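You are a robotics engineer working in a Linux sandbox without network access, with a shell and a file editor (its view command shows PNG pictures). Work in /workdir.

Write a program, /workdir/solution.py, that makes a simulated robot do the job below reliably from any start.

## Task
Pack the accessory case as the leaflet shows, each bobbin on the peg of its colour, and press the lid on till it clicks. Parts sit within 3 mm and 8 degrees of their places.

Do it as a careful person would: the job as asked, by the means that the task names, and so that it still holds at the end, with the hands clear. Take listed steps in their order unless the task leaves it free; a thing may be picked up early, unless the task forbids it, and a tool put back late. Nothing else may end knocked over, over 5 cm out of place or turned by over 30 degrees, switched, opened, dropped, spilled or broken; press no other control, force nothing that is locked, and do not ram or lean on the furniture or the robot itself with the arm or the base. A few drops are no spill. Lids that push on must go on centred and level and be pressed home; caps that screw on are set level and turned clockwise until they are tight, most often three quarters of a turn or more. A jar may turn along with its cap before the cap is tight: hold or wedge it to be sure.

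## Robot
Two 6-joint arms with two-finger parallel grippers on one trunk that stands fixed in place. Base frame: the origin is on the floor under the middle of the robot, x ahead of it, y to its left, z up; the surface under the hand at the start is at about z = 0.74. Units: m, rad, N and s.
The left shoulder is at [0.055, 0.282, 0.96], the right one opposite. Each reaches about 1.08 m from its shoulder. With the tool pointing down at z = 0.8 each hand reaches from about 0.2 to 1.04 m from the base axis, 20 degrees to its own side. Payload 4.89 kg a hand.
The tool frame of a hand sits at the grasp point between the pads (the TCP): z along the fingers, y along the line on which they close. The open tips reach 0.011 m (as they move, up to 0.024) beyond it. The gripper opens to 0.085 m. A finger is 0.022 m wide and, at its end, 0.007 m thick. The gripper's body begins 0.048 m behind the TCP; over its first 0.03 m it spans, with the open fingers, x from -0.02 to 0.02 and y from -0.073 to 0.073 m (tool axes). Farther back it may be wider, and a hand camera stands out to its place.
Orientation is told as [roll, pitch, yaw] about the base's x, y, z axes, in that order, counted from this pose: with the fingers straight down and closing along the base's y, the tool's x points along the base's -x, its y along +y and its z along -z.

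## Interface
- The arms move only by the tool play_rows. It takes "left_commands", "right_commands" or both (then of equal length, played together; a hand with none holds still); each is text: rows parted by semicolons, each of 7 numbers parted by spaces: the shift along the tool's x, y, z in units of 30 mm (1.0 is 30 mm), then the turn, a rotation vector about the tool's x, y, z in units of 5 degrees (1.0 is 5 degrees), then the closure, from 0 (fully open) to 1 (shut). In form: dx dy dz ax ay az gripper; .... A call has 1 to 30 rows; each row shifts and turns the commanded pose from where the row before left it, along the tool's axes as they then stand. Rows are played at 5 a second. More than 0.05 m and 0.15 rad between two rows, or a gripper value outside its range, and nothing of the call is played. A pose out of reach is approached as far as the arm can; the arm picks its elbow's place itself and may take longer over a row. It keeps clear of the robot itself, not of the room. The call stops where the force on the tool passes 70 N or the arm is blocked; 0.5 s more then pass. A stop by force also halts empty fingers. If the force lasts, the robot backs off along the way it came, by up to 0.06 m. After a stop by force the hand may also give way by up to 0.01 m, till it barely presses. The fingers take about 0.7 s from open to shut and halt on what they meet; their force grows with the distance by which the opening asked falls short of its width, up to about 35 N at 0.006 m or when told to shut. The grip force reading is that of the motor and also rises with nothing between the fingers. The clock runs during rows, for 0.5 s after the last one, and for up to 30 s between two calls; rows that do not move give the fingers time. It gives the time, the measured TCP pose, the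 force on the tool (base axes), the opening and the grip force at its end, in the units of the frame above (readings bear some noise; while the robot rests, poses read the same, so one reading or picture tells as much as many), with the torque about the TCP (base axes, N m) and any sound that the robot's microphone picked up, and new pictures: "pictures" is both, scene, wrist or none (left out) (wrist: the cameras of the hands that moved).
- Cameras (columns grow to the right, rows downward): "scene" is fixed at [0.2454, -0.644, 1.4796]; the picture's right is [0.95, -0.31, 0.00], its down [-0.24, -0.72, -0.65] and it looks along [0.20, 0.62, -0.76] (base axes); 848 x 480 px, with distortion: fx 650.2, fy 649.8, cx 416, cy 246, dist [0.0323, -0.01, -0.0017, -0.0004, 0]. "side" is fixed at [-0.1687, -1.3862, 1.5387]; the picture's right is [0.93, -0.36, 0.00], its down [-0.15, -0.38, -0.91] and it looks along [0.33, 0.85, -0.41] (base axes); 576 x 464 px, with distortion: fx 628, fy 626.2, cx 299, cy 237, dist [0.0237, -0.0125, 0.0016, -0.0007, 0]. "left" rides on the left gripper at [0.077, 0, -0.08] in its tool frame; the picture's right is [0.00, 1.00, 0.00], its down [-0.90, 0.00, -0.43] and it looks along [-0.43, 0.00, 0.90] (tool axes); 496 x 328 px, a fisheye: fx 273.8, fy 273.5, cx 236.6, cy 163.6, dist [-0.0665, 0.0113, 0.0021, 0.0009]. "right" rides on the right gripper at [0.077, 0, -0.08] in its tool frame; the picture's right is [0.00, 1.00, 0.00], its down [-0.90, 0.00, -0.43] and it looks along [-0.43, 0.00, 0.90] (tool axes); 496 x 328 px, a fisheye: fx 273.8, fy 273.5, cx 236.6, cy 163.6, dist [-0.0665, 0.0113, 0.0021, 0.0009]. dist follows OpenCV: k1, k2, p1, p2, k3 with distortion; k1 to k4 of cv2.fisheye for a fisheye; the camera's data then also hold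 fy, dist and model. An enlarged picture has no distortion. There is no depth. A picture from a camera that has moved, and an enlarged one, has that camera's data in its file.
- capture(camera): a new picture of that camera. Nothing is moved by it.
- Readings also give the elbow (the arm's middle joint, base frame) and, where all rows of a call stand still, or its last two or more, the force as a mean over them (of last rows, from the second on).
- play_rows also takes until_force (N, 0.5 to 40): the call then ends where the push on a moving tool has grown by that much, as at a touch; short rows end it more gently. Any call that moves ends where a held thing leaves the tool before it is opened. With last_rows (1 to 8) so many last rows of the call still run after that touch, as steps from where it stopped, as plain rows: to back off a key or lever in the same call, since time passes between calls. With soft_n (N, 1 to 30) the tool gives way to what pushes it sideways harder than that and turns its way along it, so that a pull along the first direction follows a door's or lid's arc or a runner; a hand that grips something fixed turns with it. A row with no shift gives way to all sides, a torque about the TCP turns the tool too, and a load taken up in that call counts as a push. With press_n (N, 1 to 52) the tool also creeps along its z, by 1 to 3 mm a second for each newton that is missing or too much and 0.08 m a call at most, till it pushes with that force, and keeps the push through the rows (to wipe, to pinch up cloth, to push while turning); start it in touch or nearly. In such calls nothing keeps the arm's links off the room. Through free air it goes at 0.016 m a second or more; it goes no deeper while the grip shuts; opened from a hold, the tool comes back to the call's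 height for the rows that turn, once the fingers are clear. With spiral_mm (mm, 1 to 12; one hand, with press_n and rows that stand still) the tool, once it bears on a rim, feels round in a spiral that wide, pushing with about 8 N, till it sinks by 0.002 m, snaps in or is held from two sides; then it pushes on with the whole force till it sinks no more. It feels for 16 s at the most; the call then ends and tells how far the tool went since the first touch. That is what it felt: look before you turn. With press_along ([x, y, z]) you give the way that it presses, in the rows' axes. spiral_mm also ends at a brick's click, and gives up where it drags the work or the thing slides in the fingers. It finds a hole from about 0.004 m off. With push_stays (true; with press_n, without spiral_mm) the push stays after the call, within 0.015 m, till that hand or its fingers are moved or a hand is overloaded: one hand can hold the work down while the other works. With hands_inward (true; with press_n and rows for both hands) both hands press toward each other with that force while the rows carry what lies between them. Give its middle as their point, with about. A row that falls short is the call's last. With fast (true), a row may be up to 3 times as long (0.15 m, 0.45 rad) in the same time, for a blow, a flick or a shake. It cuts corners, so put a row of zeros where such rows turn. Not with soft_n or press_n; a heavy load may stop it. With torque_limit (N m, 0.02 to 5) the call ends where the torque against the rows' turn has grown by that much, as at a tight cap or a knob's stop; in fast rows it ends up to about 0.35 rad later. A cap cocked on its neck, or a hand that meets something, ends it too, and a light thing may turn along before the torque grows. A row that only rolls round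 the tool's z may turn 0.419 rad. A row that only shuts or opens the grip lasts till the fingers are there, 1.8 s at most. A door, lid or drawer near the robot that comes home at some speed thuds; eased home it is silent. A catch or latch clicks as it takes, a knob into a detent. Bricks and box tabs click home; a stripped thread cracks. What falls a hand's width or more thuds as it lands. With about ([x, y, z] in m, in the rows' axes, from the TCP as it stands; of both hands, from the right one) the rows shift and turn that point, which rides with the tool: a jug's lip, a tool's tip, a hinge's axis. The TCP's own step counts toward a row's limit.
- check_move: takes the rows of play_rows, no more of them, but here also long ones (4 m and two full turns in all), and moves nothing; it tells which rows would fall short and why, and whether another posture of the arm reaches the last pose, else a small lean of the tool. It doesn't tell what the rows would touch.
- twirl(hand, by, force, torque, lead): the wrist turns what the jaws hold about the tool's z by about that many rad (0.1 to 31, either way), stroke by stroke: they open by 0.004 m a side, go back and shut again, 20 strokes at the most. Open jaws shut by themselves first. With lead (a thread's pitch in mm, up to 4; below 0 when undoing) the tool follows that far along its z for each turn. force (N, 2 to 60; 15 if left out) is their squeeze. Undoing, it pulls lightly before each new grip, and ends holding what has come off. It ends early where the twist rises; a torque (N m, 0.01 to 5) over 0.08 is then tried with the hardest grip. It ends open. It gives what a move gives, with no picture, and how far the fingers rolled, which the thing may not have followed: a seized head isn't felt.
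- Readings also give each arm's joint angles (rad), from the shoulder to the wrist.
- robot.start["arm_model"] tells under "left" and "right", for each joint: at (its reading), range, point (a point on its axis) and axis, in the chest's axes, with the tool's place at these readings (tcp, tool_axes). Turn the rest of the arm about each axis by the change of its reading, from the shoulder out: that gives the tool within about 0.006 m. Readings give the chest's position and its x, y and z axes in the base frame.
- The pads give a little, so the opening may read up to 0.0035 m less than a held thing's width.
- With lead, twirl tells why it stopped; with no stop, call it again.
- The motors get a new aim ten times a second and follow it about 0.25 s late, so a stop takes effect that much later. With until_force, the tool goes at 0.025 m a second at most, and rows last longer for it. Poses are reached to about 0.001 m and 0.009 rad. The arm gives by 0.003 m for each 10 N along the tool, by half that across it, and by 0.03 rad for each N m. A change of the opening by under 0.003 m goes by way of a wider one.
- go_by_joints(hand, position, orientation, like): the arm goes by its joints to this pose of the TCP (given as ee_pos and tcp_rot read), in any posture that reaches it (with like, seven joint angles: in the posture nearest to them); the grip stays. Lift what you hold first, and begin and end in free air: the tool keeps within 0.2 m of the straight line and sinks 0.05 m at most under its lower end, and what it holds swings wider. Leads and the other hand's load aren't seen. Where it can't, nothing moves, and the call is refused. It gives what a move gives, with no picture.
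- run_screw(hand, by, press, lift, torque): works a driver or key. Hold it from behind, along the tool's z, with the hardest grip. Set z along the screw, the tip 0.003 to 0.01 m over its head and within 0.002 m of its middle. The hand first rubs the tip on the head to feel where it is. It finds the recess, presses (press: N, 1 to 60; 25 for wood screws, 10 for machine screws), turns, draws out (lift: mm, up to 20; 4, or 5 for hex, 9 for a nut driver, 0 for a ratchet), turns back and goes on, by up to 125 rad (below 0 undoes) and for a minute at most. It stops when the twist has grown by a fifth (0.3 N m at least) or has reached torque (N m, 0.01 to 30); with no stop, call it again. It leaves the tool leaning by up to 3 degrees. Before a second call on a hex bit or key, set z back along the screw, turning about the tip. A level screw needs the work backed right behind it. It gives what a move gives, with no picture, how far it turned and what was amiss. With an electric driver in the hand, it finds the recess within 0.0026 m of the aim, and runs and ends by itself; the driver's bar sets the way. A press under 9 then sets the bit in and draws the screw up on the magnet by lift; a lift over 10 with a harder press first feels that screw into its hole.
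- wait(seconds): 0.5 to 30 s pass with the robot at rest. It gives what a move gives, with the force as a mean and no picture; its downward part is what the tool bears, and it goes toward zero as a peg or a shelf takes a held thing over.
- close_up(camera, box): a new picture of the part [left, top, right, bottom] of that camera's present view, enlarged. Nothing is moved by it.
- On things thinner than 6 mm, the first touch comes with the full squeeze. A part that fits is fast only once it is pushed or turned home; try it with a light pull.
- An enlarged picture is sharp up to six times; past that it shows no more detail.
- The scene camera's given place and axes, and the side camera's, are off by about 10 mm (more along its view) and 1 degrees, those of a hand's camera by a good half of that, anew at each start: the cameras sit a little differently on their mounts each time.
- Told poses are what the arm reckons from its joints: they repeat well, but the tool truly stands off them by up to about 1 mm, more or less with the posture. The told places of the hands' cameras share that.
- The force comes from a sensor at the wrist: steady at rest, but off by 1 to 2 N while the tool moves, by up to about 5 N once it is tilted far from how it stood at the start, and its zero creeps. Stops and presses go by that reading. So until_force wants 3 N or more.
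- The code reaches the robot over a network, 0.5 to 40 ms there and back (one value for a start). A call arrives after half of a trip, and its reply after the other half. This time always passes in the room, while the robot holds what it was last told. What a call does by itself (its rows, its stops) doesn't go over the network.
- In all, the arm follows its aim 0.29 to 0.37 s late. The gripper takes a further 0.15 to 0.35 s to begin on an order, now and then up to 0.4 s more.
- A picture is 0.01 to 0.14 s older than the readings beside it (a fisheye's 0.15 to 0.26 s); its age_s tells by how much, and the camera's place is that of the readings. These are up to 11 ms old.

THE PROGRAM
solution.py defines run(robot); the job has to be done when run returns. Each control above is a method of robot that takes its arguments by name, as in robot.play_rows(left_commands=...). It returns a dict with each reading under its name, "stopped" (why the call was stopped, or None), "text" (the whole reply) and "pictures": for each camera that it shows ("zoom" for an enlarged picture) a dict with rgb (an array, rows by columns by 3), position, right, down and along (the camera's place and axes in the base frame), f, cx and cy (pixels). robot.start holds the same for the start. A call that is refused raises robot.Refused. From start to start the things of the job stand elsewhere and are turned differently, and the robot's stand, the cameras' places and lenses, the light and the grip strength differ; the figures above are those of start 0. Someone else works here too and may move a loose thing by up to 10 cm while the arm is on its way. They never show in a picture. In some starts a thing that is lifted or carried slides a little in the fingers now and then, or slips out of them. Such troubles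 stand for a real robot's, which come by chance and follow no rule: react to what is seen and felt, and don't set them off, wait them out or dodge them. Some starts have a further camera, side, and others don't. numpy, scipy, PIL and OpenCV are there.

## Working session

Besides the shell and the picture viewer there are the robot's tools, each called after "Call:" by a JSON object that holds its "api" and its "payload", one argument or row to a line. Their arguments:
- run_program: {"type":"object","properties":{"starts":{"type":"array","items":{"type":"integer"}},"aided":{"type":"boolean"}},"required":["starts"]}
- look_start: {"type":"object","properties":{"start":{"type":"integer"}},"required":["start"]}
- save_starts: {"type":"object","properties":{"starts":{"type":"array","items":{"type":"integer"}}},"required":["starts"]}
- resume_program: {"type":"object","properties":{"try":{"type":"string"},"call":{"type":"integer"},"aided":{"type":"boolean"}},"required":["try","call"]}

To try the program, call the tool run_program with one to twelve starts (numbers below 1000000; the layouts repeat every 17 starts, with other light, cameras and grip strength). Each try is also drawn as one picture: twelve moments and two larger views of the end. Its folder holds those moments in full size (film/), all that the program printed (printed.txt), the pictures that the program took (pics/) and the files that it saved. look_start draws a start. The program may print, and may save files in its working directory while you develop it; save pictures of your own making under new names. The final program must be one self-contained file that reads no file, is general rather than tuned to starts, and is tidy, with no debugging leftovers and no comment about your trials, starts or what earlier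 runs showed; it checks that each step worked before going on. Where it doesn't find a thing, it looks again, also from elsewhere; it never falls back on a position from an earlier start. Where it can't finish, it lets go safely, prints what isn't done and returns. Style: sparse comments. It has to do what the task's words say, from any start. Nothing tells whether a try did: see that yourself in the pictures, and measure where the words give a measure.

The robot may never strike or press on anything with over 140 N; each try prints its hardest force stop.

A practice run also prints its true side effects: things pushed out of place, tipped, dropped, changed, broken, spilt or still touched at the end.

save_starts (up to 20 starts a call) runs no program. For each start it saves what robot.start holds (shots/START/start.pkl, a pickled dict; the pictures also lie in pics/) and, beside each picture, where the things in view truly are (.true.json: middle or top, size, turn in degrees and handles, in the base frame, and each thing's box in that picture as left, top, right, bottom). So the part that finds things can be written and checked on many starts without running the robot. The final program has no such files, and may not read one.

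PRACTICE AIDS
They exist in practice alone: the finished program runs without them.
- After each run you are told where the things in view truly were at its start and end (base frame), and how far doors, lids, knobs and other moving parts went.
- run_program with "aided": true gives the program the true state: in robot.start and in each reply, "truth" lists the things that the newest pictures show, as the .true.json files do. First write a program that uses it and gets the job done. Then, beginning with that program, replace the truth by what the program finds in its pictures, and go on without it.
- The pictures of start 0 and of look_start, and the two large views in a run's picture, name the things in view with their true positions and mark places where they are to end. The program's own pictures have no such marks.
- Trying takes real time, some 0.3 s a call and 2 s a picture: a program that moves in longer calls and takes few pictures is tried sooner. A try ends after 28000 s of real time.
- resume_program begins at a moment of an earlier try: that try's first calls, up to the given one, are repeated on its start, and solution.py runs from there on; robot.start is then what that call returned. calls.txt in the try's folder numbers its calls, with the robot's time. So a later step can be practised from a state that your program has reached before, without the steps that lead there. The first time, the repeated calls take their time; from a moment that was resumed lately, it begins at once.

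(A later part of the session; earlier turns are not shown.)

```bash
cd /workdir && cat src/b_vision.py dev/common.py dev/viz.py dev/casefit.py
```

```text
# ---------------------------------------------------------------- pictures and model fitting

# Hue from, hue to, least saturation, after white balance.
HUES = {'red': (345, 372, 0.25), 'orange': (12, 30, 0.55), 'yellow': (44, 66, 0.3),
        'green': (105, 158, 0.3), 'teal': (163, 200, 0.2), 'blue': (205, 240, 0.22),
        'purple': (255, 325, 0.18)}


def ramp(value, low, high):
    return np.clip((value - low) / (high - low), 0, 1)


class View:
    """An enlarged picture with the place of its camera."""

    def __init__(self, picture, camera, balance, blockers=()):
        self.rgb, self.camera, self.blockers = picture['rgb'], camera, list(blockers)
        self.f, self.centre = picture['f'], np.array([picture['cx'], picture['cy']])
        self.size = np.array(self.rgb.shape[1::-1])
        self.balance, self.masks = balance, {}

    @cached_property
    def smooth(self):
        return cv2.GaussianBlur((self.rgb * self.balance / 255).astype('f4'), (0, 0), 0.8)

    @cached_property
    def hsv(self):
        return cv2.cvtColor(self.smooth, cv2.COLOR_RGB2HSV)

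    @cached_property
    def tones(self):
        """Brightness and two colour differences, damped in bright areas."""
        mix = np.array([[0.4, 0.4, 0.4], [0.9, -0.9, 0], [0.45, 0.45, -0.9]], 'f4')
        return np.log(self.smooth + 0.25) @ mix.T

    def mask(self, colour):
        """How well each pixel fits the colour, from 0 to 1."""
        if colour not in self.masks:
            hue, saturation, value = np.moveaxis(self.hsv, 2, 0)
            if colour in HUES:
                low, high, least = HUES[colour]
                off = np.abs((hue - (low + high) / 2 + 180) % 360 - 180) - (high - low) / 2
                fit = (ramp(off, 3, -3) * ramp(saturation, least - 0.07, least + 0.07)
                       * ramp(value, 0.06, 0.12))
            elif colour == 'white':
                fit = ramp(saturation, 0.3, 0.2) * ramp(value, 0.15, 0.3)
            else:
                fit = ramp(value, 0.4, 0.25)
            self.masks[colour] = fit.astype('f4')
        return self.masks[colour]

    def project(self, points):
        local = (points - self.camera[:3, 3]) @ self.camera[:3, :3]
        return self.centre + self.f * local[..., :2] / np.maximum(local[..., 2:], 1e-4)

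    def on_level(self, pixels, z):
        rays = np.c_[(np.reshape(pixels, (-1, 2)) - self.centre) / self.f, np.ones(np.size(pixels) // 2)]
        rays = rays @ self.camera[:3, :3].T
        return self.camera[:3, 3] + rays * (z - self.camera[2, 3]) / np.minimum(rays[:, 2:], -1e-3)

    def pixel_size(self, point):
        return max((point - self.camera[:3, 3]) @ self.camera[:3, 2], 0.01) / self.f

    def within(self, points, margin=3):
        pixels = self.project(points)
        return ((pixels > margin) & (pixels < self.size - 1 - margin)).all(-1)

    def sees(self, shape, T, points, others):
        """Which of the shape's own points are in plain view."""
        eye, placed = self.camera[:3, 3], carry(T, points)
        seen = self.within(placed) & ~shape.hides(points, carry(inv(T), eye))
        for other, place in [*self.blockers, *others]:
            if seen.any():
                back = inv(place)
                seen[seen] = ~other.hides(carry(back, placed[seen]), carry(back, eye))
        return seen


def read(image, pixels):
    pixels = pixels.astype('f4')
    return cv2.remap(image, pixels[..., 0], pixels[..., 1], cv2.INTER_LINEAR,
                     borderMode=cv2.BORDER_REPLICATE)


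def visible_edges(view, shape, T, others, most):
    """Outline, crease and mark samples in view, and which of them are outline."""
    edges = shape.edges
    toward = unit(carry(inv(T), view.camera[:3, 3]) - edges[:, :3])
    facing1, facing2 = (toward * edges[:, 6:9]).sum(1), (toward * edges[:, 9:12]).sum(1)
    outline = facing1 * facing2 < 0
    sharp = ((edges[:, 6:9] * edges[:, 9:12]).sum(1) < 0.8) | (edges[:, 13] != 0)
    chosen = np.flatnonzero(outline | (sharp & (np.minimum(facing1, facing2) > 0.1)))
    chosen = chosen[view.within(carry(T, edges[chosen, :3]))]
    chosen = chosen[np.linspace(0, len(chosen) - 1, min(len(chosen), most)).astype(int)]
    edges, outline = edges[chosen], outline[chosen]
    lifted = edges[:, :3] + 0.03 * MM * unit(edges[:, 6:9] + edges[:, 9:12])
    seen = view.sees(shape, T, lifted, others)
    return edges[seen], outline[seen]


def match_edges(view, shape, T, edges, outline, reach):
    """Seeks each edge sample across its line: offsets (m), strengths and 3D search directions."""
    points = carry(T, edges[:, :3])
    tangent = edges[:, 3:6] @ T[:3, :3].T
    outward = np.where(edges[:, 13:] != 0, np.cross(edges[:, 3:6], Z) * edges[:, 13:],
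                       edges[:, 6:9] + edges[:, 9:12]) @ T[:3, :3].T
    across = unit(np.cross(tangent, points - view.camera[:3, 3]))
    across *= np.where((across * outward).sum(1) < 0, -1, 1)[:, None]
    pixels = view.project(points)
    along = unit(view.project(points + 0.1 * MM * tangent) - pixels)
    normal = along[:, ::-1] * [1, -1]
    rate = ((view.project(points + 0.1 * MM * across) - pixels) * normal).sum(1) / (0.1 * MM)
    normal *= np.sign(rate)[:, None]
    span = max(reach / view.pixel_size(points.mean(0)), 2.5)
    stride = max(1, span / 20)
    steps = np.arange(-int(span / stride) - 2, int(span / stride) + 3) * stride
    line = pixels[:, None] + steps[:, None] * normal[:, None]
    rise = sum(read(view.tones, line + k * along[:, None]) for k in (-1.5, 0, 1.5)) / 3
    rise = rise[:, 2:] - rise[:, :-2]
    sideways = read(view.tones, line + along[:, None]) - read(view.tones, line - along[:, None])
    strength = np.maximum(norm(rise, axis=2) - 0.7 * norm(sideways[:, 1:-1], axis=2), 0)
    strength[(edges[:, 13:] != 0) & (rise[..., 0] < 0)] = 0
    merit = np.sqrt(strength) * np.exp(-0.5 * (steps[1:-1] / span) ** 2)
    for index, colour in enumerate(shape.colours):
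        rows = outline & (edges[:, 12] == index)
        if colour and rows.any():
            mask, gap = view.mask(colour), (1.5 + stride) * normal[rows, None]
            inside, outside = (read(mask, line[rows, 1:-1] + k * gap) for k in (-1, 1))
            merit[rows] *= 0.3 + inside * (1 - 0.7 * outside)
    peak = (strength[:, 1:-1] >= strength[:, 2:]) & (strength[:, 1:-1] >= strength[:, :-2])
    best = (merit[:, 1:-1] * peak).argmax(1)
    rows = np.arange(len(best))
    a, b, c = (strength[rows, best + k] for k in range(3))
    offset = steps[best + 2] + stride * np.clip(0.5 * (a - c) / np.minimum(a - 2 * b + c, -1e-6), -1, 1)
    return offset / np.abs(rate), b * peak[rows, best], across, points


class Fit:
    """A shape's pose, refined on the edges in the views. Each view may be off by a little."""

    def __init__(self, views, shape, T, reaches, others=(), prior=None, most=200):
        self.views, self.shape, self.others, self.T = views, shape, others, T
        self.shifts = np.zeros((len(views), 3))
        self.information = np.zeros((6, 6))
        for reach in reaches:
            self.improve(reach * MM, prior, most)

    def as_seen(self):
        return [(view, pose(shift) @ self.T) for view, shift in zip(self.views, self.shifts)]

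    def improve(self, reach, prior, most):
        size, found = 6 + self.shifts.size, []
        for i, (view, T) in enumerate(self.as_seen()):
            edges, outline = visible_edges(view, self.shape, T, self.others, most)
            if len(edges) >= 4:
                offset, strength, across, points = match_edges(view, self.shape, T, edges, outline, reach)
                J = np.zeros((len(edges), size))
                J[:, :6] = np.c_[across, np.cross(points - T[:3, 3], across)]
                J[:, 6 + 3 * i:9 + 3 * i] = across
                scale = max(0.15 * reach, 0.6 * view.pixel_size(points.mean(0)))
                found.append((J, offset, ramp(strength, 0.015, 0.08), np.full(len(edges), scale)))
        if not found:
            return
        J, offset, weight, scale = map(np.concatenate, zip(*found))
        play = 0.5 * MM if len(self.views) > 1 else 0.001 * MM
        hold = np.diag([0.01 ** -2] * 3 + [0.3 ** -2] * 3 + [play ** -2] * self.shifts.size)
        pull = np.r_[np.zeros(6), -self.shifts.ravel() / play ** 2]
        if prior is not None:
            hold[:6, :6] += prior[1]
            pull[:6] = prior[1] @ difference(prior[0], self.T)
        step = np.zeros(size)
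        for widen in (4, 2, 1, 1):
            trust = weight / (1 + ((offset - J @ step) / (widen * scale)) ** 2) / (3 * scale) ** 2
            information = (J.T * trust) @ J
            step = np.linalg.solve(information + hold, (J.T * trust) @ offset + pull)
        self.T, self.information = nudged(self.T, step[:6]), information[:6, :6]
        self.shifts += step[6:].reshape(-1, 3)

    @cached_property
    def score(self):
        """From 0 to 1: how well the views bear out the shape's edges and colours."""
        shape, hits, shades = self.shape, [], {}
        for view, T in self.as_seen():
            edges, outline = visible_edges(view, shape, T, self.others, 300)
            if len(edges) < 12:
                continue
            near = max(0.3 * MM, 0.9 * view.pixel_size(carry(T, shape.middle)))
            offset, strength, _, _ = match_edges(view, shape, T, edges, outline, 2 * near)
            hits.append(ramp(strength, 0.015, 0.05) * ramp(np.abs(offset), 1.6 * near, 0.6 * near))
            toward = unit(carry(inv(T), view.camera[:3, 3]) - shape.spots[:, :3])
            spots = shape.spots[(toward * shape.spots[:, 3:6]).sum(1) > 0.3]
            spots = spots[::max(1, len(spots) // 200)]
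            spots = spots[view.sees(shape, T, spots[:, :3] + 0.03 * MM * spots[:, 3:6], self.others)]
            for index, colour in enumerate(shape.colours):
                pixels = view.project(carry(T, spots[spots[:, 6] == index, :3]))
                if colour and len(pixels):
                    shades.setdefault(colour, []).extend(read(view.mask(colour), pixels[None])[0])
        means = [np.mean(values) for values in shades.values() if len(values) > 5]
        return float(np.concatenate(hits).mean() * np.sqrt(min(means, default=1))) if hits else 0.0


import sys,glob,json,time
for f in ['src/a_geometry.py','src/b_vision.py','dev/viz.py']: exec(open('/workdir/'+f).read())
np.set_printoptions(suppress=True,precision=3,linewidth=170)
NOM=pose([.077,0,-.08],np.array([[0,1,0],[-0.9026,0,-0.4305],[-0.4305,0,0.9026]]).T)
def told(p): return pose(p['position'],Rotation.from_matrix(np.stack([p['right'],p['down'],p['along']],1)).as_matrix())
def mk(e,he=np.eye(4),bal=(.97,1,1.03)): return View(e['pic'],told(e['pic'])@he,np.array(bal))
def search(cost,par,steps,refit=None):
    c=cost(par)
    for d in steps:
        for k in par:
            for sg in(1,-1):
                while True:
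                    q=dict(par);q[k]=round(par[k]+sg*d,2)
                    try: c2=cost(q)
                    except Exception: break
                    if c2<c-3e-4: par,c=q,c2
                    else: break
        if refit: refit(par);c=cost(par)
    return par,c
def ecost(pairs,s,tol=.3):
    tot=[]
    for v,T in pairs:
        e,o=visible_edges(v,s,T,[],900)
        if len(e)<4: continue
        off,st,_,_=match_edges(v,s,T,e,o,2.5*tol*MM)
        tot.append(1-ramp(st,.015,.06)*np.exp(-(off/(tol*MM))**2))
    return np.concatenate(tot).mean()
def defaults(F): return {k:v.default for k,v in inspect.signature(F).parameters.items() if k!='c'}
import pickle,inspect
from PIL import Image,ImageDraw
def overlay(view,items,scale=1,label=''):
    im=cv2.resize(view.rgb,None,fx=scale,fy=scale,interpolation=cv2.INTER_CUBIC).copy()
    for k,(shape,T) in enumerate(items):
        e,o=visible_edges(view,shape,T,[],1500)
        if len(e)==0: continue
        for p,oo in zip(view.project(carry(T,e[:,:3])),o):
            cv2.circle(im,tuple(int(v) for v in ((p+.5)*scale-.5)*16),16,(0,255,0) if oo else (0,255,255),-1,cv2.LINE_AA,4)
    if label: cv2.putText(im,label,(3,14),0,.5,(255,0,255),1,cv2.LINE_AA)
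    return im
def sheet(ims,out,cols):
    h=max(i.shape[0] for i in ims);w=max(i.shape[1] for i in ims);rows=(len(ims)+cols-1)//cols
    M=np.zeros((h*rows,w*cols,3),'u1')
    for j,im in enumerate(ims): M[j//cols*h:j//cols*h+im.shape[0],j%cols*w:j%cols*w+im.shape[1]]=im
    Image.fromarray(M).save(out)
exec(open('dev/common.py').read())
def marks():
    M=[]
    for y in(83,47,11): M+=[(ring(13.95,0,-6,y),True),(ring(9,0,-6,y),False)]
    M+=[(ring(22.7,-1.2,44,71,24),True),(pocket(44,(-95.7,3),(-72.2,10.6),(-22.4,10.6)),True),(pocket(-6,(-88.7,8.6),(-29.4,8.6)),True),
        (pocket(-48,(-10.7,10.6),(56.6,10.6)),True),(pocket(-48,(-101.7,4.7),(-75,6.7),(-24.4,6.7)),True)]
    return M
CASE=Shape(marks=marks(),step=2.5)
if __name__=='__main__':
    L=[e for e in pickle.load(open('runs/003_start13/log.pkl','rb')) if e['tag'].startswith('case')]
    he=np.array([0.27,1.22,-2.45,-8.1,-10.01,2.34])*1e-3;he=pose(he[:3],he[3:])
    T0=pose([.5702,.0075,.7687]);P=[]
    for e in L:
        v=mk(e,he);f=Fit([v],CASE,T0,[2,1,1,.5,.5,.3],most=500,prior=(T0,np.diag([1e6]*3+[1e5]*3)));P.append((v,f.T));print(difference(f.T,T0)*1e3,round(f.score,2))
    def rect(v,T,o,a,b,W,H,res,name):
        U,V_=np.meshgrid(np.arange(W)*res,np.arange(H)*res)
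        im=read(v.rgb,v.project(carry(T,(o+U[...,None]*a+V_[...,None]*b)*MM))).copy()
        ia,ib=np.abs(a).argmax(),np.abs(b).argmax()
        for u in range(-120,120):
            x=int(round((u-o[ia])*a[ia]/res));cv2.line(im,(x,0),(x,12 if u%5==0 else 5),(255,0,255));
            if u%5==0:cv2.putText(im,str(u),(x,24),0,.35,(255,0,255))
            y=int(round((u-o[ib])*b[ib]/res));cv2.line(im,(0,y),(12 if u%5==0 else 5,y),(255,0,255));
            if u%5==0:cv2.putText(im,str(u),(14,y+3),0,.35,(255,0,255))
        cv2.putText(im,name,(60,H-8),0,.5,(255,0,0))
        return im
    ims=[rect(*P[18],np.array([-48,95,22.]),-Y,-Z,500,500,.06,'post x=-48'),rect(*P[18],np.array([-6,62,20.]),-Y,-Z,500,500,.06,'peg x=-6'),
         rect(*P[17],np.array([44,30,20.]),-Y,-Z,500,500,.06,'stopper peg x=44'),rect(*P[17],np.array([-37.4,15,10.]),-Y,-Z,500,500,.06,'slide far wall'),
         rect(*P[17],np.array([-70.5,15,5.]),-Y,-Z,500,500,.06,'x=-70.5'),rect(*P[17],np.array([-75,15,5.]),-Y,-Z,500,500,.06,'x=-75'),
         rect(*P[14],np.array([-55,115,0.]),-Y,-X,500,500,.06,'z=0'),rect(*P[11],np.array([80,-85,0.]),-Y,-X,500,500,.06,'z=0'),rect(*P[10],np.array([-55,-85,0.]),-Y,-X,500,500,.06,'z=0')]
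    sheet(ims,'view/a.png',3)
    L=[e for e in pickle.load(open('runs/004_start2/log.pkl','rb')) if e['tag'] in('settle','step')]
    T=pose([.62,.055,.769])
    for e in L:
        v=mk(e);f=Fit([v],CASE,T,[8,8,6,4,2,1,1,.5,.5,.3],most=500);print(difference(f.T,pose([.62,.055,.769]))*1e3,round(f.score,2));T=f.T
```

```bash
cd /workdir && cat dev/models0.py dev/lib0.py dev/ba.py; cat all_truth.txt | head -60
```

```text
def bobbin(c='red',R=10,r=9.3,H=12,fl=1.3,hole=2.7):
    h=H/2
    return Shape((lathe((R,-h),(R,-h+fl)),c),(lathe((r,-h+fl),(r,h-fl)),c),(lathe((R,h-fl),(R,h)),c),(lathe((hole+.6,h),(hole+.6,h+.05),n=16),None))
def stopper(R=16,t=4,hub=6.6,H=17,hole=3,ch=.7):
    h=H/2
    return Shape((lathe((R-ch,-h),(R,-h+ch),(R,-h+t-ch),(R-ch,-h+t)),'white'),(lathe((hub,-h+t),(hub,h-ch),(hub-ch,h)),'white'),(lathe((hole,h),(hole,h+.05),n=16),None))
def tape(R=21.5,H=17,ch=1.5,lab=16.2):
    h=H/2
    return Shape((lathe((R-ch,-h),(R,-h+ch),(R,h-ch),(R-ch,h),n=40),'purple'),(lathe((lab,h),(lab,h+.1)),'white'),step=2.5)
def tube(R=8,H=58,ch=.8):
    h=H/2
    return Shape((lathe((R-ch,-h),(R,-h+ch),(R,h-ch),(R-ch,h)),'green'))
def dropper(R=10,z1=8,z2=36,z3=44,z4=50,rc=6,z5=58,rt=2,H=72):
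    h=H/2
    return Shape((lathe((R,-h),(R,z1-h)),'yellow'),(lathe((R,z1-h),(R,z2-h)),'white'),(lathe((R,z2-h),(R,z3-h),(rc,z4-h)),'yellow'),(lathe((rc,z4-h),(rc,z5-h),(rt,h)),'red'))
def thimble(R=9.5,t=2,r0=8.9,r1=7.6,z1=17,r2=5,H=20):
    h=H/2
    return Shape((lathe((R,-h),(R,t-h)),'orange'),(lathe((r0,t-h),(r1,z1-h),(r2,h)),'orange'))
def brush(x1=12,x2=22,w=6,h=7.5,b=1,fw=4.8,fh=6,bw=4,bh=5.5):
    return Shape((block((-38,x1),(-w,w),(-h,h),b),'orange'),(block((x1,x2),(-fw,fw),(-fh,fh)),None),(block((x2,38),(-bw,bw),(-bh,bh)),'black'))
def slide(L=33,w=10,t=8,bl=6,bw=9.5,H=17,sl=22,sw=4,b=.5):
    h=H/2
    return Shape((block((-L,L),(-w,w),(-h,t-h)),'white'),(block((-bl,bl),(-bw,bw),(t-h,h)),None),(block((-sl,sl),(-sw,sw),(t-h,t-h+.05)),None))
import numpy as np, pickle, cv2
from scipy.spatial.transform import Rotation as Rot
R0=np.diag([-1.,1,-1])
def rot(rpy): return Rot.from_euler('xyz',rpy).as_matrix()@R0
def Rz(a): return Rot.from_rotvec([0,0,a]).as_matrix()
def Ry(a): return Rot.from_rotvec([0,a,0]).as_matrix()
CAMP=np.array([0.077,0,-0.08])
class Bot:
    def __init__(s,robot):
        s.r=robot; s.st=robot.start; s.log=[]; s.g={'left':0,'right':0}
        s.lens={h:robot.start['pictures'][h] for h in('left','right')}
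    def pose(s,h): return np.array(s.st[h+'_ee_pos']),rot(s.st[h+'_tcp_rot'])
    def rows(s,h,rows,**kw):
        s.st=s.r.play_rows(**{h+'_commands':';'.join(' '.join('%.5f'%v for v in r) for r in rows)},**kw)
        if s.st['stopped']: print('STOP',s.st['stopped'])
        return s.st
    def move(s,h,p,R,settle=3,**kw):
        p0,Ra=s.pose(h);p=np.array(p)
        rv=Rot.from_matrix(Ra.T@R).as_rotvec()
        n=int(max(1,np.ceil(np.linalg.norm(p-p0)/0.04),np.ceil(np.linalg.norm(rv)/0.13)))
        rows=[];Rc=Ra
        for i in range(n):
            rows.append([*(Rc.T@(p-p0)/n/0.03),*np.degrees(rv/n)/5,s.g[h]])
            Rc=Rc@Rot.from_rotvec(rv/n).as_matrix()
        rows+=[[0]*6+[s.g[h]]]*settle
        s.rows(h,rows,**kw)
        p1,R1=s.pose(h)
        print('move',h,p.round(4),'err',((p1-p)*1e3).round(1),(Rot.from_matrix(R1@R.T).as_rotvec()*1e3).round(1))
    def zoom(s,h,P,rad,tag):
        p,R=s.pose(h);L=s.lens[h]
        C=p+R@CAMP
        A=R@np.array([[0,1,0],[-0.9026,0,-0.4305],[-0.4305,0,0.9026]]).T
        v=A.T@(np.array(P)-C); d=np.linalg.norm(v); th=np.arccos(v[2]/d)
        k=L['dist']; td=th*(1+k[0]*th**2+k[1]*th**4+k[2]*th**6+k[3]*th**8)
        u=np.array([L['cx'],L['cy']])+L['f']*td*v[:2]/max(1e-9,np.hypot(*v[:2]))
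        w=L['f']*rad/d
        box=[max(0,u[0]-w),max(0,u[1]-w),min(496,u[0]+w),min(328,u[1]+w)]
        return s.box(h,box,tag)
    def box(s,h,box,tag):
        try: z=s.r.close_up(camera=h,box=[int(round(b)) for b in box])['pictures']['zoom']
        except Exception as e: print('zoomfail',tag,box,e); return
        s.log.append(dict(tag=tag,hand=h,pic=z,box=box,pos=s.st[h+'_ee_pos'],rpy=s.st[h+'_tcp_rot'],q=s.st[h+'_joint angles'],width=s.st[h+'_width']))
        return z
    def view(s,h,P,yaw,off,dist,tilt=0):
        # camera sees P at angle off from the tool axis
        R=Rz(yaw)@R0@Ry(tilt)
        d=R@np.array([-np.sin(off),0,np.cos(off)])
        s.move(h,np.array(P)-d*dist-R@CAMP,R)
    def save(s): pickle.dump(s.log,open('log.pkl','wb'))
import pickle,numpy as np,cv2
from scipy.spatial.transform import Rotation as Rot
from scipy.optimize import least_squares
L=[e for e in pickle.load(open('runs/003_start13/log.pkl','rb')) if e['tag'].startswith('case')]
G=dict(ringx=-5.6,r1=82.5,r2=46.8,r3=11.3,ro=13.8,ri=9,
 tx=43,ty=70.5,tr=22.3, dx=43,dy0=-21.3,dy1=-71,dy2=-92.5,dw=10.5,dw2=3,
 nx=-6,ny0=-28.4,ny1=-86.5,nw=8.5, sx=-47.2,sy0=55.8,sy1=-10.6,sw=10.5,
 bx=-47,by0=-23.7,by1=-73,by2=-99.3,bw=6.5,bw2=4.8,lip=-1)
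keys=list(G)
def circ(x,y,r,z,n=40):
    a=np.arange(n)*2*np.pi/n;d=np.stack([np.cos(a),np.sin(a),0*a],1)
    return np.array([x,y,z])+r*d,d
def poly(V,z,n=10):
    V=np.array(V,float);P=[];N=[];c=V.mean(0)
    for a,b in zip(V,np.roll(V,-1,0)):
        t=np.linspace(.12,.88,n)[:,None];p=a+t*(b-a);nn=np.array([b[1]-a[1],a[0]-b[0]]);nn/=np.linalg.norm(nn)
        if nn@(a-c)<0:nn=-nn
        P.append(np.c_[p,np.full(n,z)]);N.append(np.tile([*nn,0],(n,1)))
    return np.vstack(P),np.vstack(N)
def pocket(x,ys,ws,z):
    return poly([(x+w,y) for y,w in zip(ys,ws)]+[(x-w,y) for y,w in zip(ys,ws)][::-1],z)
def model(g):
    C=[]
    for k in('r1','r2','r3'):
        C.append(circ(g['ringx'],g[k],g['ro'],0));p,n=circ(g['ringx'],g[k],g['ri'],0);C.append((p,-n))
    z=g['lip']
    C+=[circ(g['tx'],g['ty'],g['tr'],z),pocket(g['dx'],[g['dy0'],g['dy1'],g['dy2']],[g['dw'],g['dw'],g['dw2']],z),
        pocket(g['nx'],[g['ny0'],g['ny1']],[g['nw']]*2,z),pocket(g['sx'],[g['sy0'],g['sy1']],[g['sw']]*2,z),
        pocket(g['bx'],[g['by0'],g['by1'],g['by2']],[g['bw'],g['bw'],g['bw2']],z)]
    return np.vstack([c[0] for c in C])*1e-3,np.vstack([c[1] for c in C])
def unpack(x):
    g=dict(zip(keys,x[:len(keys)]));o=len(keys)
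    return g,x[o:o+6],x[o+6:o+12],x[o+12:].reshape(-1,6)
def cam(e,he,nz):
    p=e['pic'];A=np.stack([p['right'],p['down'],p['along']],1);A=Rot.from_matrix(A).as_matrix()
    C=p['position']+A@he[:3]*1e-3+nz[:3]*1e-3
    return C,Rot.from_rotvec(nz[3:]*1e-3).as_matrix()@A@Rot.from_rotvec(he[3:]*1e-3).as_matrix()
def proj(e,C,A,P):
    v=(P-C)@A;p=e['pic'];return np.array([p['cx'],p['cy']])+p['f']*v[:,:2]/v[:,2:]
def world(cp,P): return P@Rot.from_rotvec(cp[3:]*1e-3).as_matrix().T+np.array([.57,.005,.769])+cp[:3]*1e-3
x=np.r_[list(G.values()),np.zeros(12+6*len(L))]
x[len(keys):len(keys)+3]=[-4.2,3.3,1.6]
if __name__=='__main__':
  use=list(range(10))
  for it,reach in enumerate([8,6,4,3,12,8,5,3,3]):
    if it==4: use=list(range(16))
    g,he,cp,nz=unpack(x);P,N=model(g);obs=[]
    for i in use:
        e=L[i];C,A=cam(e,he,nz[i]);u=proj(e,C,A,world(cp,P));T=np.cross(N,[0,0,1])
        t=proj(e,C,A,world(cp,P+T*1e-4))-u;n=np.c_[t[:,1],-t[:,0]];n/=np.linalg.norm(n,axis=1)[:,None]
        n*=np.sign(((proj(e,C,A,world(cp,P+N*1e-4))-u)*n).sum(1))[:,None]
        r=reach if (i>=10 or it<4) else 3
        o=np.arange(-r-1,r+2);S=u[:,None]+o[None,:,None]*n[:,None]
        im=cv2.GaussianBlur(e['pic']['rgb'].min(2).astype('f4'),(0,0),.7)
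        pr=cv2.remap(im,S[...,0].astype('f4'),S[...,1].astype('f4'),cv2.INTER_LINEAR)
        gr=pr[:,2:]-pr[:,:-2];k=gr.argmax(1);kk=np.clip(k,1,2*r-1);ar=np.arange(len(k))
        a,b,c=gr[ar,kk-1],gr[ar,kk],gr[ar,kk+1];d=kk-r+.5*(a-c)/(a-2*b+c-1e-6)
        ok=(k==kk)&(b>15)&(u>r+3).all(1)&(u<492-r).all(1)
        obs.append((i,ok,(u+d[:,None]*n)[ok],n[ok]))
    def res(x,split=False):
        g,he,cp,nz=unpack(x);W=world(cp,model(g)[0]);R=[]
        for i,ok,m,n in obs:
            C,A=cam(L[i],he,nz[i]);R.append(((proj(L[i],C,A,W[ok])-m)*n).sum(1)/.3)
        if split:return R
        return np.concatenate(R+[(nz/[.3,.3,.3,.7,.7,.7]).ravel(),(x[:len(keys)]-list(G.values()))/np.array([5 if k not in('ringx','r2') else .01 for k in keys]),he/30,[(g['r1']-g['r3']-71.2)/5,(g['tx']-g['dx'])/5]])
    x=least_squares(res,x,loss='soft_l1',max_nfev=12).x
    print(it,[round(float(np.median(abs(r))*.3),2) for r in res(x,True)])
  g,he,cp,nz=unpack(x)
  print({k:round(float(v),2) for k,v in g.items()});print('he',he.round(2),'case',cp.round(2));print(nz.round(2))
  pickle.dump(x,open('dev/ba.pkl','wb'))
== start 0
 cams {'scene': ((480, 848), 650.2), 'right': ((328, 496), 273.8), 'left': ((328, 496), 273.8), 'side': ((464, 576), 628.0)} [ 0.2454 -0.644   1.4796] [0.5297, 0.2706, 1.0246] [0.616, -0.1373, 1.0106] [0.0001, 0.0002, 0.96]
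   accessory board    {'centre': [0.425, 0.005, 0.753], 'size': [0.62, 0.3, 0.027], 'yaw': -90.0, 'tilt': 0, 'foot_top_z': [0.74, 0.767]}
   accessory case     {'centre': [0.47, 0.005, 0.767], 'size': [0.22, 0.15, 0.028], 'yaw': -90.0, 'tilt': 0, 'foot_top_z': [0.753, 0.781]}
   accessory leaflet  {'centre': [0.709, 0.04, 0.873], 'size': [0.42, 0.193, 0.265], 'yaw': -85.0, 'tilt': 0, 'foot_top_z': [0.74, 1.005]}
   buttonhole slide   {'centre': [0.463, 0.362, 0.748], 'size': [0.066, 0.02, 0.017], 'yaw': 47.0, 'tilt': 0, 'foot_top_z': [0.74, 0.757]}
   case lid           {'centre': [0.365, -0.268, 0.775], 'size': [0.22, 0.15, 0.048], 'yaw': -15.0, 'tilt': 6, 'foot_top_z': [0.74, 0.81]}
   cleaning brush     {'centre': [0.259, 0.199, 0.754], 'size': [0.076, 0.012, 0.015], 'yaw': -61.0, 'tilt': 16, 'foot_top_z': [0.74, 0.768]}
   copper thimble     {'centre': [0.331, -0.099, 0.763], 'size': [0.019, 0.019, 0.02], 'yaw': -48.0, 'tilt': 0, 'foot_top_z': [0.753, 0.773]}
   needle tube        {'centre': [0.53, 0.255, 0.765], 'size': [0.016, 0.016, 0.058], 'yaw': 150.0, 'tilt': 90, 'foot_top_z': [0.757, 0.773]}
   oil dropper        {'centre': [0.566, 0.341, 0.776], 'size': [0.02, 0.02, 0.072], 'yaw': 41.0, 'tilt': 0, 'foot_top_z': [0.74, 0.812]}
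   plastic bobbin     {'centre': [0.34, -0.015, 0.767], 'size': [0.02, 0.02, 0.012], 'yaw': -90.0, 'tilt': 0, 'foot_top_z': [0.761, 0.773]}
   plastic bobbin     {'centre': [0.34, 0.045, 0.767], 'size': [0.02, 0.02, 0.012], 'yaw': -90.0, 'tilt': 0, 'foot_top_z': [0.761, 0.773]}
   plastic bobbin     {'centre': [0.34, 0.105, 0.767], 'size': [0.02, 0.02, 0.012], 'yaw': -90.0, 'tilt': 0, 'foot_top_z': [0.761, 0.773]}
   spool stopper      {'centre': [0.257, -0.079, 0.748], 'size': [0.032, 0.032, 0.017], 'yaw': -125.0, 'tilt': 0, 'foot_top_z': [0.74, 0.757]}
   tape measure       {'centre': [0.286, 0.292, 0.761], 'size': [0.043, 0.043, 0.017], 'yaw': 95.0, 'tilt': 0, 'foot_top_z': [0.753, 0.77]}
== start 1
 cams {'scene': ((480, 848), 644.7), 'right': ((328, 496), 273.8), 'left': ((328, 496), 273.8), 'side': ((464, 576), 598.5)} [0.8628 0.3396 1.6511] [0.5436, 0.4244, 1.0594] [0.5519, -0.0976, 1.0187] [-0.0001, 0.0001, 0.9601]
   accessory board    {'centre': [0.525, 0.055, 0.753], 'size': [0.62, 0.3, 0.027], 'yaw': -90.0, 'tilt': 0, 'foot_top_z': [0.74, 0.767]}
   accessory case     {'centre': [0.57, 0.055, 0.767], 'size': [0.22, 0.15, 0.028], 'yaw': -90.0, 'tilt': 0, 'foot_top_z': [0.753, 0.781]}
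   accessory leaflet  {'centre': [0.826, -0.026, 0.873], 'size': [0.42, 0.193, 0.265], 'yaw': -94.0, 'tilt': 0, 'foot_top_z': [0.74, 1.005]}
   buttonhole slide   {'centre': [0.396, 0.257, 0.761], 'size': [0.066, 0.02, 0.017], 'yaw': 28.0, 'tilt': 0, 'foot_top_z': [0.753, 0.77]}
   case lid           {'centre': [0.546, -0.207, 0.777], 'size': [0.22, 0.15, 0.048], 'yaw': -105.0, 'tilt': 0, 'foot_top_z': [0.753, 0.801]}
   cleaning brush     {'centre': [0.515, 0.346, 0.76], 'size': [0.076, 0.012, 0.015], 'yaw': -91.0, 'tilt': 0, 'foot_top_z': [0.753, 0.768]}
   copper thimble     {'centre': [0.464, 0.407, 0.75], 'size': [0.019, 0.019, 0.02], 'yaw': 136.0, 'tilt': 0, 'foot_top_z': [0.74, 0.76]}
   needle tube        {'centre': [0.63, 0.305, 0.765], 'size': [0.016, 0.016, 0.058], 'yaw': 160.0, 'tilt': 90, 'foot_top_z': [0.757, 0.773]}
   oil dropper        {'centre': [0.461, 0.217, 0.789], 'size': [0.02, 0.02, 0.072], 'yaw': -29.0, 'tilt': 0, 'foot_top_z': [0.753, 0.825]}
   plastic bobbin     {'centre': [0.44, 0.035, 0.767], 'size': [0.02, 0.02, 0.012], 'yaw': -90.0, 'tilt': 0, 'foot_top_z': [0.761, 0.773]}
   plastic bobbin     {'centre': [0.44, 0.095, 0.767], 'size': [0.02, 0.02, 0.012], 'yaw': -90.0, 'tilt': 0, 'foot_top_z': [0.761, 0.773]}
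   plastic bobbin     {'centre': [0.44, 0.155, 0.767], 'size': [0.02, 0.02, 0.012], 'yaw': -90.0, 'tilt': 0, 'foot_top_z': [0.761, 0.773]}
   spool stopper      {'centre': [0.61, 0.22, 0.761], 'size': [0.032, 0.032, 0.017], 'yaw': -21.0, 'tilt': 0, 'foot_top_z': [0.753, 0.77]}
   tape measure       {'centre': [0.403, 0.399, 0.748], 'size': [0.043, 0.043, 0.017], 'yaw': 4.0, 'tilt': 0, 'foot_top_z': [0.74, 0.757]}
== start 2
 cams {'scene': ((480, 848), 610.9), 'right': ((328, 496), 273.8), 'left': ((328, 496), 273.8), 'side': ((464, 576), 523.5)} [0.8412 0.5129 1.5843] [0.6171, 0.4155, 1.0991] [0.5368, -0.1625, 1.0281] [0.0002, -0.0001, 0.96]
   accessory board    {'centre': [0.575, 0.055, 0.753], 'size': [0.62, 0.3, 0.027], 'yaw': -90.0, 'tilt': 0, 'foot_top_z': [0.74, 0.767]}
   accessory case     {'centre': [0.62, 0.055, 0.767], 'size': [0.22, 0.15, 0.028], 'yaw': -90.0, 'tilt': 0, 'foot_top_z': [0.753, 0.781]}
   accessory leaflet  {'centre': [0.871, -0.022, 0.873], 'size': [0.42, 0.193, 0.265], 'yaw': -96.0, 'tilt': 0, 'foot_top_z': [0.74, 1.005]}
   buttonhole slide   {'centre': [0.408, 0.11, 0.748], 'size': [0.066, 0.02, 0.017], 'yaw': -95.0, 'tilt': 0, 'foot_top_z': [0.74, 0.757]}
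   case lid           {'centre': [0.59, -0.167, 0.777], 'size': [0.22, 0.15, 0.048], 'yaw': 0.0, 'tilt': 0, 'foot_top_z': [0.753, 0.801]}
   cleaning brush     {'centre': [0.679, 0.215, 0.76], 'size': [0.076, 0.012, 0.015], 'yaw': 143.0, 'tilt': 0, 'foot_top_z': [0.753, 0.768]}
   copper thimble     {'centre': [0.772, 0.061, 0.748], 'size': [0.019, 0.019, 0.02], 'yaw': -94.0, 'tilt': 97, 'foot_top_z': [0.738, 0.759]}
   needle tube        {'centre': [0.68, 0.305, 0.765], 'size': [0.016, 0.016, 0.058], 'yaw': 166.0, 'tilt': 90, 'foot_top_z': [0.757, 0.773]}
   oil dropper        {'centre': [0.59, 0.404, 0.776], 'size': [0.02, 0.02, 0.072], 'yaw': 172.0, 'tilt': 0, 'foot_top_z': [0.74, 0.812]}
   plastic bobbin     {'centre': [0.49, 0.035, 0.767], 'size': [0.02, 0.02, 0.012], 'yaw': -90.0, 'tilt': 0, 'foot_top_z': [0.761, 0.773]}
   plastic bobbin     {'centre': [0.49, 0.095, 0.767], 'size': [0.02, 0.02, 0.012], 'yaw': -90.0, 'tilt': 0, 'foot_top_z': [0.761, 0.773]}
   plastic bobbin     {'centre': [0.49, 0.155, 0.767], 'size': [0.02, 0.02, 0.012], 'yaw': -90.0, 'tilt': 0, 'foot_top_z': [0.761, 0.773]}
   spool stopper      {'centre': [0.436, -0.095, 0.761], 'size': [0.032, 0.032, 0.017], 'yaw': 77.0, 'tilt': 0, 'foot_top_z': [0.753, 0.77]}
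   tape measure       {'centre': [0.623, 0.344, 0.761], 'size': [0.043, 0.043, 0.017], 'yaw': 136.0, 'tilt': 0, 'foot_top_z': [0.753, 0.77]}
== start 3
 cams {'scene': ((480, 848), 576.8), 'right': ((328, 496), 273.8), 'left': ((328, 496), 273.8), 'side': ((464, 576), 598.8)} [ 0.0924 -0.6992  1.4423] [0.6059, 0.3571, 1.0854] [0.5496, -0.1085, 1.0881] [-0.0002, 0.0, 0.96]
   accessory board    {'centre': [0.425, 0.005, 0.753], 'size': [0.62, 0.3, 0.027], 'yaw': -90.0, 'tilt': 0, 'foot_top_z': [0.74, 0.767]}
   accessory case     {'centre': [0.47, 0.005, 0.767], 'size': [0.22, 0.15, 0.028], 'yaw': -90.0, 'tilt': 0, 'foot_top_z': [0.753, 0.781]}
   accessory leaflet  {'centre': [0.742, 0.054, 0.873], 'size': [0.42, 0.193, 0.265], 'yaw': -91.0, 'tilt': 0, 'foot_top_z': [0.74, 1.005]}
   buttonhole slide   {'centre': [0.342, 0.358, 0.748], 'size': [0.066, 0.02, 0.017], 'yaw': 91.0, 'tilt': 0, 'foot_top_z': [0.74, 0.757]}
   case lid           {'centre': [0.424, -0.292, 0.777], 'size': [0.22, 0.15, 0.048], 'yaw': -149.0, 'tilt': 0, 'foot_top_z': [0.753, 0.801]}
   cleaning brush     {'centre': [0.371, -0.055, 0.76], 'size': [0.076, 0.012, 0.015], 'yaw': 92.0, 'tilt': 0, 'foot_top_z': [0.753, 0.768]}
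   copper thimble     {'centre': [0.25, 0.068, 0.75], 'size': [0.019, 0.019, 0.02], 'yaw': -90.0, 'tilt': 0, 'foot_top_z': [0.74, 0.76]}
   needle tube        {'centre': [0.53, 0.255, 0.765], 'size': [0.016, 0.016, 0.058], 'yaw': 146.0, 'tilt': 90, 'foot_top_z': [0.757, 0.773]}
   oil dropper        {'centre': [0.614, 0.27, 0.776], 'size': [0.02, 0.02, 0.072], 'yaw': -98.0, 'tilt': 0, 'foot_top_z': [0.74, 0.812]}
   plastic bobbin     {'centre': [0.34, -0.015, 0.767], 'size': [0.02, 0.02, 0.012], 'yaw': -90.0, 'tilt': 0, 'foot_top_z': [0.761, 0.773]}
```

View /workdir/start0/pics/000_scene.png

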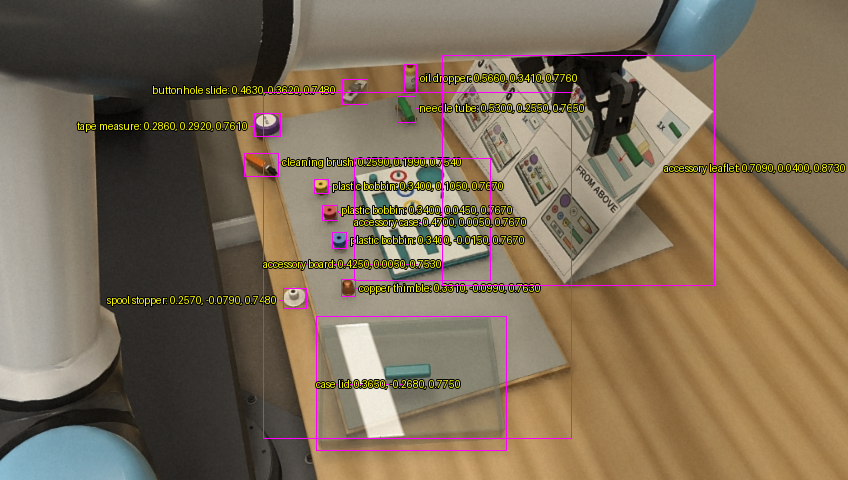

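```bash
cd /workdir && python3 - <<'E'
import re,ast
cur=None
for l in open('all_truth.txt'):
    if l.startswith('=='): print(); print(l.strip(),end=' ');continue
    if 'cams' in l: continue
    n,d=l.split('{',1);d=ast.literal_eval('{'+d.strip());n=n.strip()
    if n=='accessory board': b=d['centre'];print('board',b[:2]);continue
    if n in('accessory case','plastic bobbin','needle tube'):continue
    c=d['centre'];print(' %s(%d,%d,%d y%d t%d)'%(n.split()[-1][:5],round((c[0]-b[0]-.045)*1e3),round((c[1]-b[1])*1e3),round(c[2]*1e3-753),d['yaw'],d['tilt']),end='')
E
python3 - <<'E'
import pickle
s=pickle.load(open('/workdir/shots/3/start.pkl','rb'))
print(s.keys()); print(s['arm_model']); 
for k,v in s['pictures'].items(): print(k,{a:b for a,b in v.items() if a!='rgb'})
E
```

```text
== start 0 board [0.425, 0.005]
 leafl(239,35,120 y-85 t0) slide(-7,357,-5 y47 t0) lid(-105,-273,22 y-15 t6) brush(-211,194,1 y-61 t16) thimb(-139,-104,10 y-48 t0) dropp(96,336,23 y41 t0) stopp(-213,-84,-5 y-125 t0) measu(-184,287,8 y95 t0)
== start 1 board [0.525, 0.055]
 leafl(256,-81,120 y-94 t0) slide(-174,202,8 y28 t0) lid(-24,-262,24 y-105 t0) brush(-55,291,7 y-91 t0) thimb(-106,352,-3 y136 t0) dropp(-109,162,36 y-29 t0) stopp(40,165,8 y-21 t0) measu(-167,344,-5 y4 t0)
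== start 2 board [0.575, 0.055]
 leafl(251,-77,120 y-96 t0) slide(-212,55,-5 y-95 t0) lid(-30,-222,24 y0 t0) brush(59,160,7 y143 t0) thimb(152,6,-5 y-94 t97) dropp(-30,349,23 y172 t0) stopp(-184,-150,8 y77 t0) measu(3,289,8 y136 t0)
== start 3 board [0.425, 0.005]
 leafl(272,49,120 y-91 t0) slide(-128,353,-5 y91 t0) lid(-46,-297,24 y-149 t0) brush(-99,-60,7 y92 t0) thimb(-220,63,-3 y-90 t0) dropp(144,265,23 y-98 t0) stopp(-173,-115,8 y-86 t0) measu(-164,257,8 y-64 t0)
== start 4 board [0.475, -0.095]
 leafl(265,-21,120 y-92 t0) slide(-87,327,4 y-97 t16) lid(-85,-246,24 y-171 t0) brush(-155,290,7 y-128 t0) thimb(-173,-6,10 y-109 t0) dropp(-175,114,36 y84 t0) stopp(-52,246,8 y-14 t0) measu(25,346,-5 y8 t0)
== start 5 board [0.625, -0.045]
 leafl(266,20,120 y-80 t0) slide(-116,279,8 y146 t0) lid(-115,-239,24 y-175 t0) brush(-152,170,7 y172 t0) thimb(-219,294,-3 y44 t0) dropp(45,329,23 y-167 t0) stopp(-177,-80,8 y18 t0) measu(-25,346,-5 y90 t0)
== start 6 board [0.625, 0.055]
 leafl(273,4,120 y-74 t0) slide(-207,96,5 y-49 t20) lid(-36,-286,24 y52 t0) brush(-29,338,-6 y27 t0) thimb(52,150,10 y-121 t0) dropp(-17,150,36 y-76 t0) stopp(-75,145,8 y-124 t0) measu(-211,206,3 y13 t23)
== start 7 board [0.475, -0.095]
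 leafl(276,4,120 y-84 t0) slide(-17,220,8 y-5 t0) lid(-56,-271,24 y82 t0) brush(-159,338,-6 y36 t0) thimb(-116,273,10 y-139 t0) dropp(-42,265,36 y76 t0) stopp(-223,-28,-5 y-120 t0) measu(-204,150,5 y93 t30)
== start 8 board [0.475, 0.005]
 leafl(255,-46,120 y-80 t0) slide(-208,16,4 y115 t23) lid(-78,-257,24 y147 t0) brush(-16,159,7 y55 t0) thimb(-153,352,-3 y66 t0) dropp(93,343,23 y-165 t0) stopp(-174,-68,8 y177 t0) measu(-20,263,8 y110 t0)
== start 9 board [0.525, 0.105]
 leafl(269,13,120 y-101 t0) slide(-189,52,8 y-177 t0) lid(-48,-318,23 y-177 t9) brush(8,276,7 y108 t0) thimb(-186,-155,10 y-88 t0) dropp(145,300,23 y-112 t0) stopp(-170,-65,8 y-90 t0) measu(-207,243,4 y88 t27)
== start 10 board [0.475, 0.105]
 leafl(252,44,120 y-96 t0) slide(-168,174,8 y-127 t0) lid(-26,-319,23 y-176 t8) brush(6,258,7 y-109 t0) thimb(-159,-107,10 y-167 t0) dropp(-195,334,23 y-33 t0) stopp(-203,-46,4 y176 t50) measu(-206,15,4 y176 t27)
== start 11 board [0.475, 0.005]
 leafl(232,31,120 y-94 t0) slide(-97,226,8 y-112 t0) lid(-107,-281,24 y-37 t0) brush(-24,198,7 y-38 t0) thimb(-170,4,10 y-97 t0) dropp(-157,244,36 y174 t0) stopp(-217,146,-5 y-58 t0) measu(-23,329,2 y-49 t20)
== start 12 board [0.425, 0.005]
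 leafl(238,53,120 y-93 t0) slide(59,335,-5 y29 t0) lid(-68,-253,24 y-87 t0) brush(-197,80,7 y-31 t21) thimb(-207,154,-3 y-175 t0) dropp(-192,16,36 y142 t0) stopp(-223,-120,-5 y-175 t0) measu(-186,222,8 y-158 t0)
== start 13 board [0.525, 0.005]
 leafl(274,-50,120 y-77 t0) slide(-93,261,8 y-179 t0) lid(-112,-275,23 y22 t5) brush(126,308,2 y29 t16) thimb(-100,175,10 y-105 t0) dropp(-184,110,36 y40 t0) stopp(-49,156,8 y159 t0) measu(-176,229,8 y21 t0)
== start 14 board [0.475, -0.045]
 leafl(240,-130,120 y-88 t0) slide(-167,-88,8 y140 t0) lid(-133,-246,22 y-87 t5) brush(-185,143,7 y-67 t0) thimb(-38,347,-3 y-140 t0) dropp(150,293,23 y156 t0) stopp(23,-149,8 y-43 t0) measu(-143,356,-5 y-149 t0)
== start 15 board [0.625, 0.005]
 slide(-119,181,8 y-118 t0) lid(-26,-267,24 y176 t0) brush(118,-16,-7 y-98 t90) thimb(17,352,-3 y-150 t0) dropp(-193,114,36 y-120 t0) stopp(-203,12,4 y121 t49) measu(-203,292,5 y102 t32)
== start 16 board [0.575, -0.095]
 leafl(247,91,120 y-91 t0) slide(-207,122,5 y-6 t17) lid(-92,-272,22 y178 t6) brush(-46,301,7 y-117 t0) thimb(25,355,-5 y168 t97) dropp(-210,238,23 y147 t0) stopp(-163,-136,8 y19 t0) measu(-209,321,2 y-53 t21)dict_keys(['stopped', 'text', 't', 'left_ee_pos', 'left_tcp_rot', 'left_ft_force', 'left_wrist_torque', 'left_width', 'left_grip_force', 'left_joint angles', 'left_elbow', 'right_ee_pos', 'right_tcp_rot', 'right_ft_force', 'right_wrist_torque', 'right_width', 'right_grip_force', 'right_joint angles', 'right_elbow', 'chest position', 'chest axes', 'pictures', 'arm_model'])
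{'left': {'at': [-0.13107, 0.10594, 0.0, 1.60588, 1.71234, 1.57167, -0.12828], 'range': [[-2.96706, 2.96706], [-1.65806, 1.95477], [0.0, 0.0], [0.03491, 2.86234], [-1.15192, 4.76475], [-2.96706, 2.96706], [-3.05433, 3.05433]], 'point': [[0.06, 0.42, 0.0], [0.078, 0.2832, 0.0], [0.078, 0.2832, 0.0], [0.1055, 0.4189, 0.4226], [0.4903, 0.4696, 0.3675], [0.5069, 0.3437, 0.3675], [0.6061, 0.3569, 0.2676]], 'axis': [[0.0, 0.0, -1.0], [-0.1306, 0.9914, 0.0], [0.0, 0.0, 0.0], [-0.1306, 0.9914, 0.0], [0.1306, -0.9914, 0.0], [0.9914, 0.1306, 0.0005], [-0.0004, -0.001, 1.0]], 'slides': [False, False, False, False, False, False, False], 'tcp': [0.6061, 0.357, 0.1255], 'tool_axes': [[-1.0, -0.0028, -0.0004], [-0.0028, 1.0, 0.001], [0.0004, 0.001, -1.0]]}, 'right': {'at': [0.33266, 0.1775, 0.0, 1.51669, 1.69541, 1.56975, 0.33266], 'range': [[-2.96706, 2.96706], [-1.65806, 1.95477], [0.0, 0.0], [0.03491, 2.86234], [-1.15192, 4.76475], [-2.96706, 2.96706], [-3.05433, 3.05433]], 'point': [[0.06, -0.42, 0.0], [0.0149, -0.2896, 0.0], [0.0149, -0.2896, 0.0], [0.1287, -0.3889, 0.4183], [0.4964, -0.2619, 0.3701], [0.4549, -0.1418, 0.3701], [0.5495, -0.109, 0.2702]], 'axis': [[0.0, 0.0, 1.0], [-0.3265, 0.9452, 0.0], [0.0, 0.0, 0.0], [-0.3265, 0.9452, 0.0], [0.3265, -0.9452, 0.0], [-0.9452, -0.3265, -0.0012], [0.0008, 0.0015, -1.0]], 'slides': [False, False, False, False, False, False, False], 'tcp': [0.5496, -0.1088, 0.1281], 'tool_axes': [[-1.0, 0.0001, -0.0008], [0.0001, 1.0, 0.0015], [0.0008, 0.0015, -1.0]]}}
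scene {'position': array([ 0.0924, -0.6992,  1.4423]), 'right': array([ 0.8605, -0.5094,  0.    ]), 'down': array([-0.3096, -0.523 , -0.7941]), 'along': array([ 0.4045,  0.6833, -0.6078]), 'f': 576.8, 'cx': 416.0, 'cy': 246.0, 'fy': 576.4, 'dist': array([ 0.0323, -0.01  , -0.0017, -0.0004,  0.    ]), 'model': 'radial', 'age_s': 0.034}
right {'position': array([ 0.4726, -0.1085,  1.1681]), 'right': array([-8.e-04,  1.e+00,  7.e-04]), 'down': array([9.016e-01, 3.000e-04, 4.324e-01]), 'along': array([ 4.324e-01,  9.000e-04, -9.016e-01]), 'f': 273.8, 'cx': 236.6, 'cy': 163.6, 'fy': 273.5, 'dist': array([-0.0665,  0.0113,  0.0021,  0.0009]), 'model': 'fisheye', 'age_s': 0.183}
left {'position': array([0.5286, 0.358 , 1.1658]), 'right': array([-3.5e-03,  1.0e+00,  4.0e-04]), 'down': array([0.9019, 0.0029, 0.432 ]), 'along': array([ 0.432 ,  0.0018, -0.9019]), 'f': 273.8, 'cx': 236.6, 'cy': 163.6, 'fy': 273.5, 'dist': array([-0.0665,  0.0113,  0.0021,  0.0009]), 'model': 'fisheye', 'age_s': 0.253}
side {'position': array([ 0.6669, -0.8431,  1.0986]), 'right': array([0.9554, 0.2954, 0.    ]), 'down': array([ 0.0833, -0.2695, -0.9594]), 'along': array([-0.2834,  0.9166, -0.2821]), 'f': 598.8, 'cx': 299.0, 'cy': 237.0, 'fy': 597.1, 'dist': array([ 0.0237, -0.0125,  0.0016, -0.0007,  0.    ]), 'model': 'radial', 'age_s': 0.062}
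```

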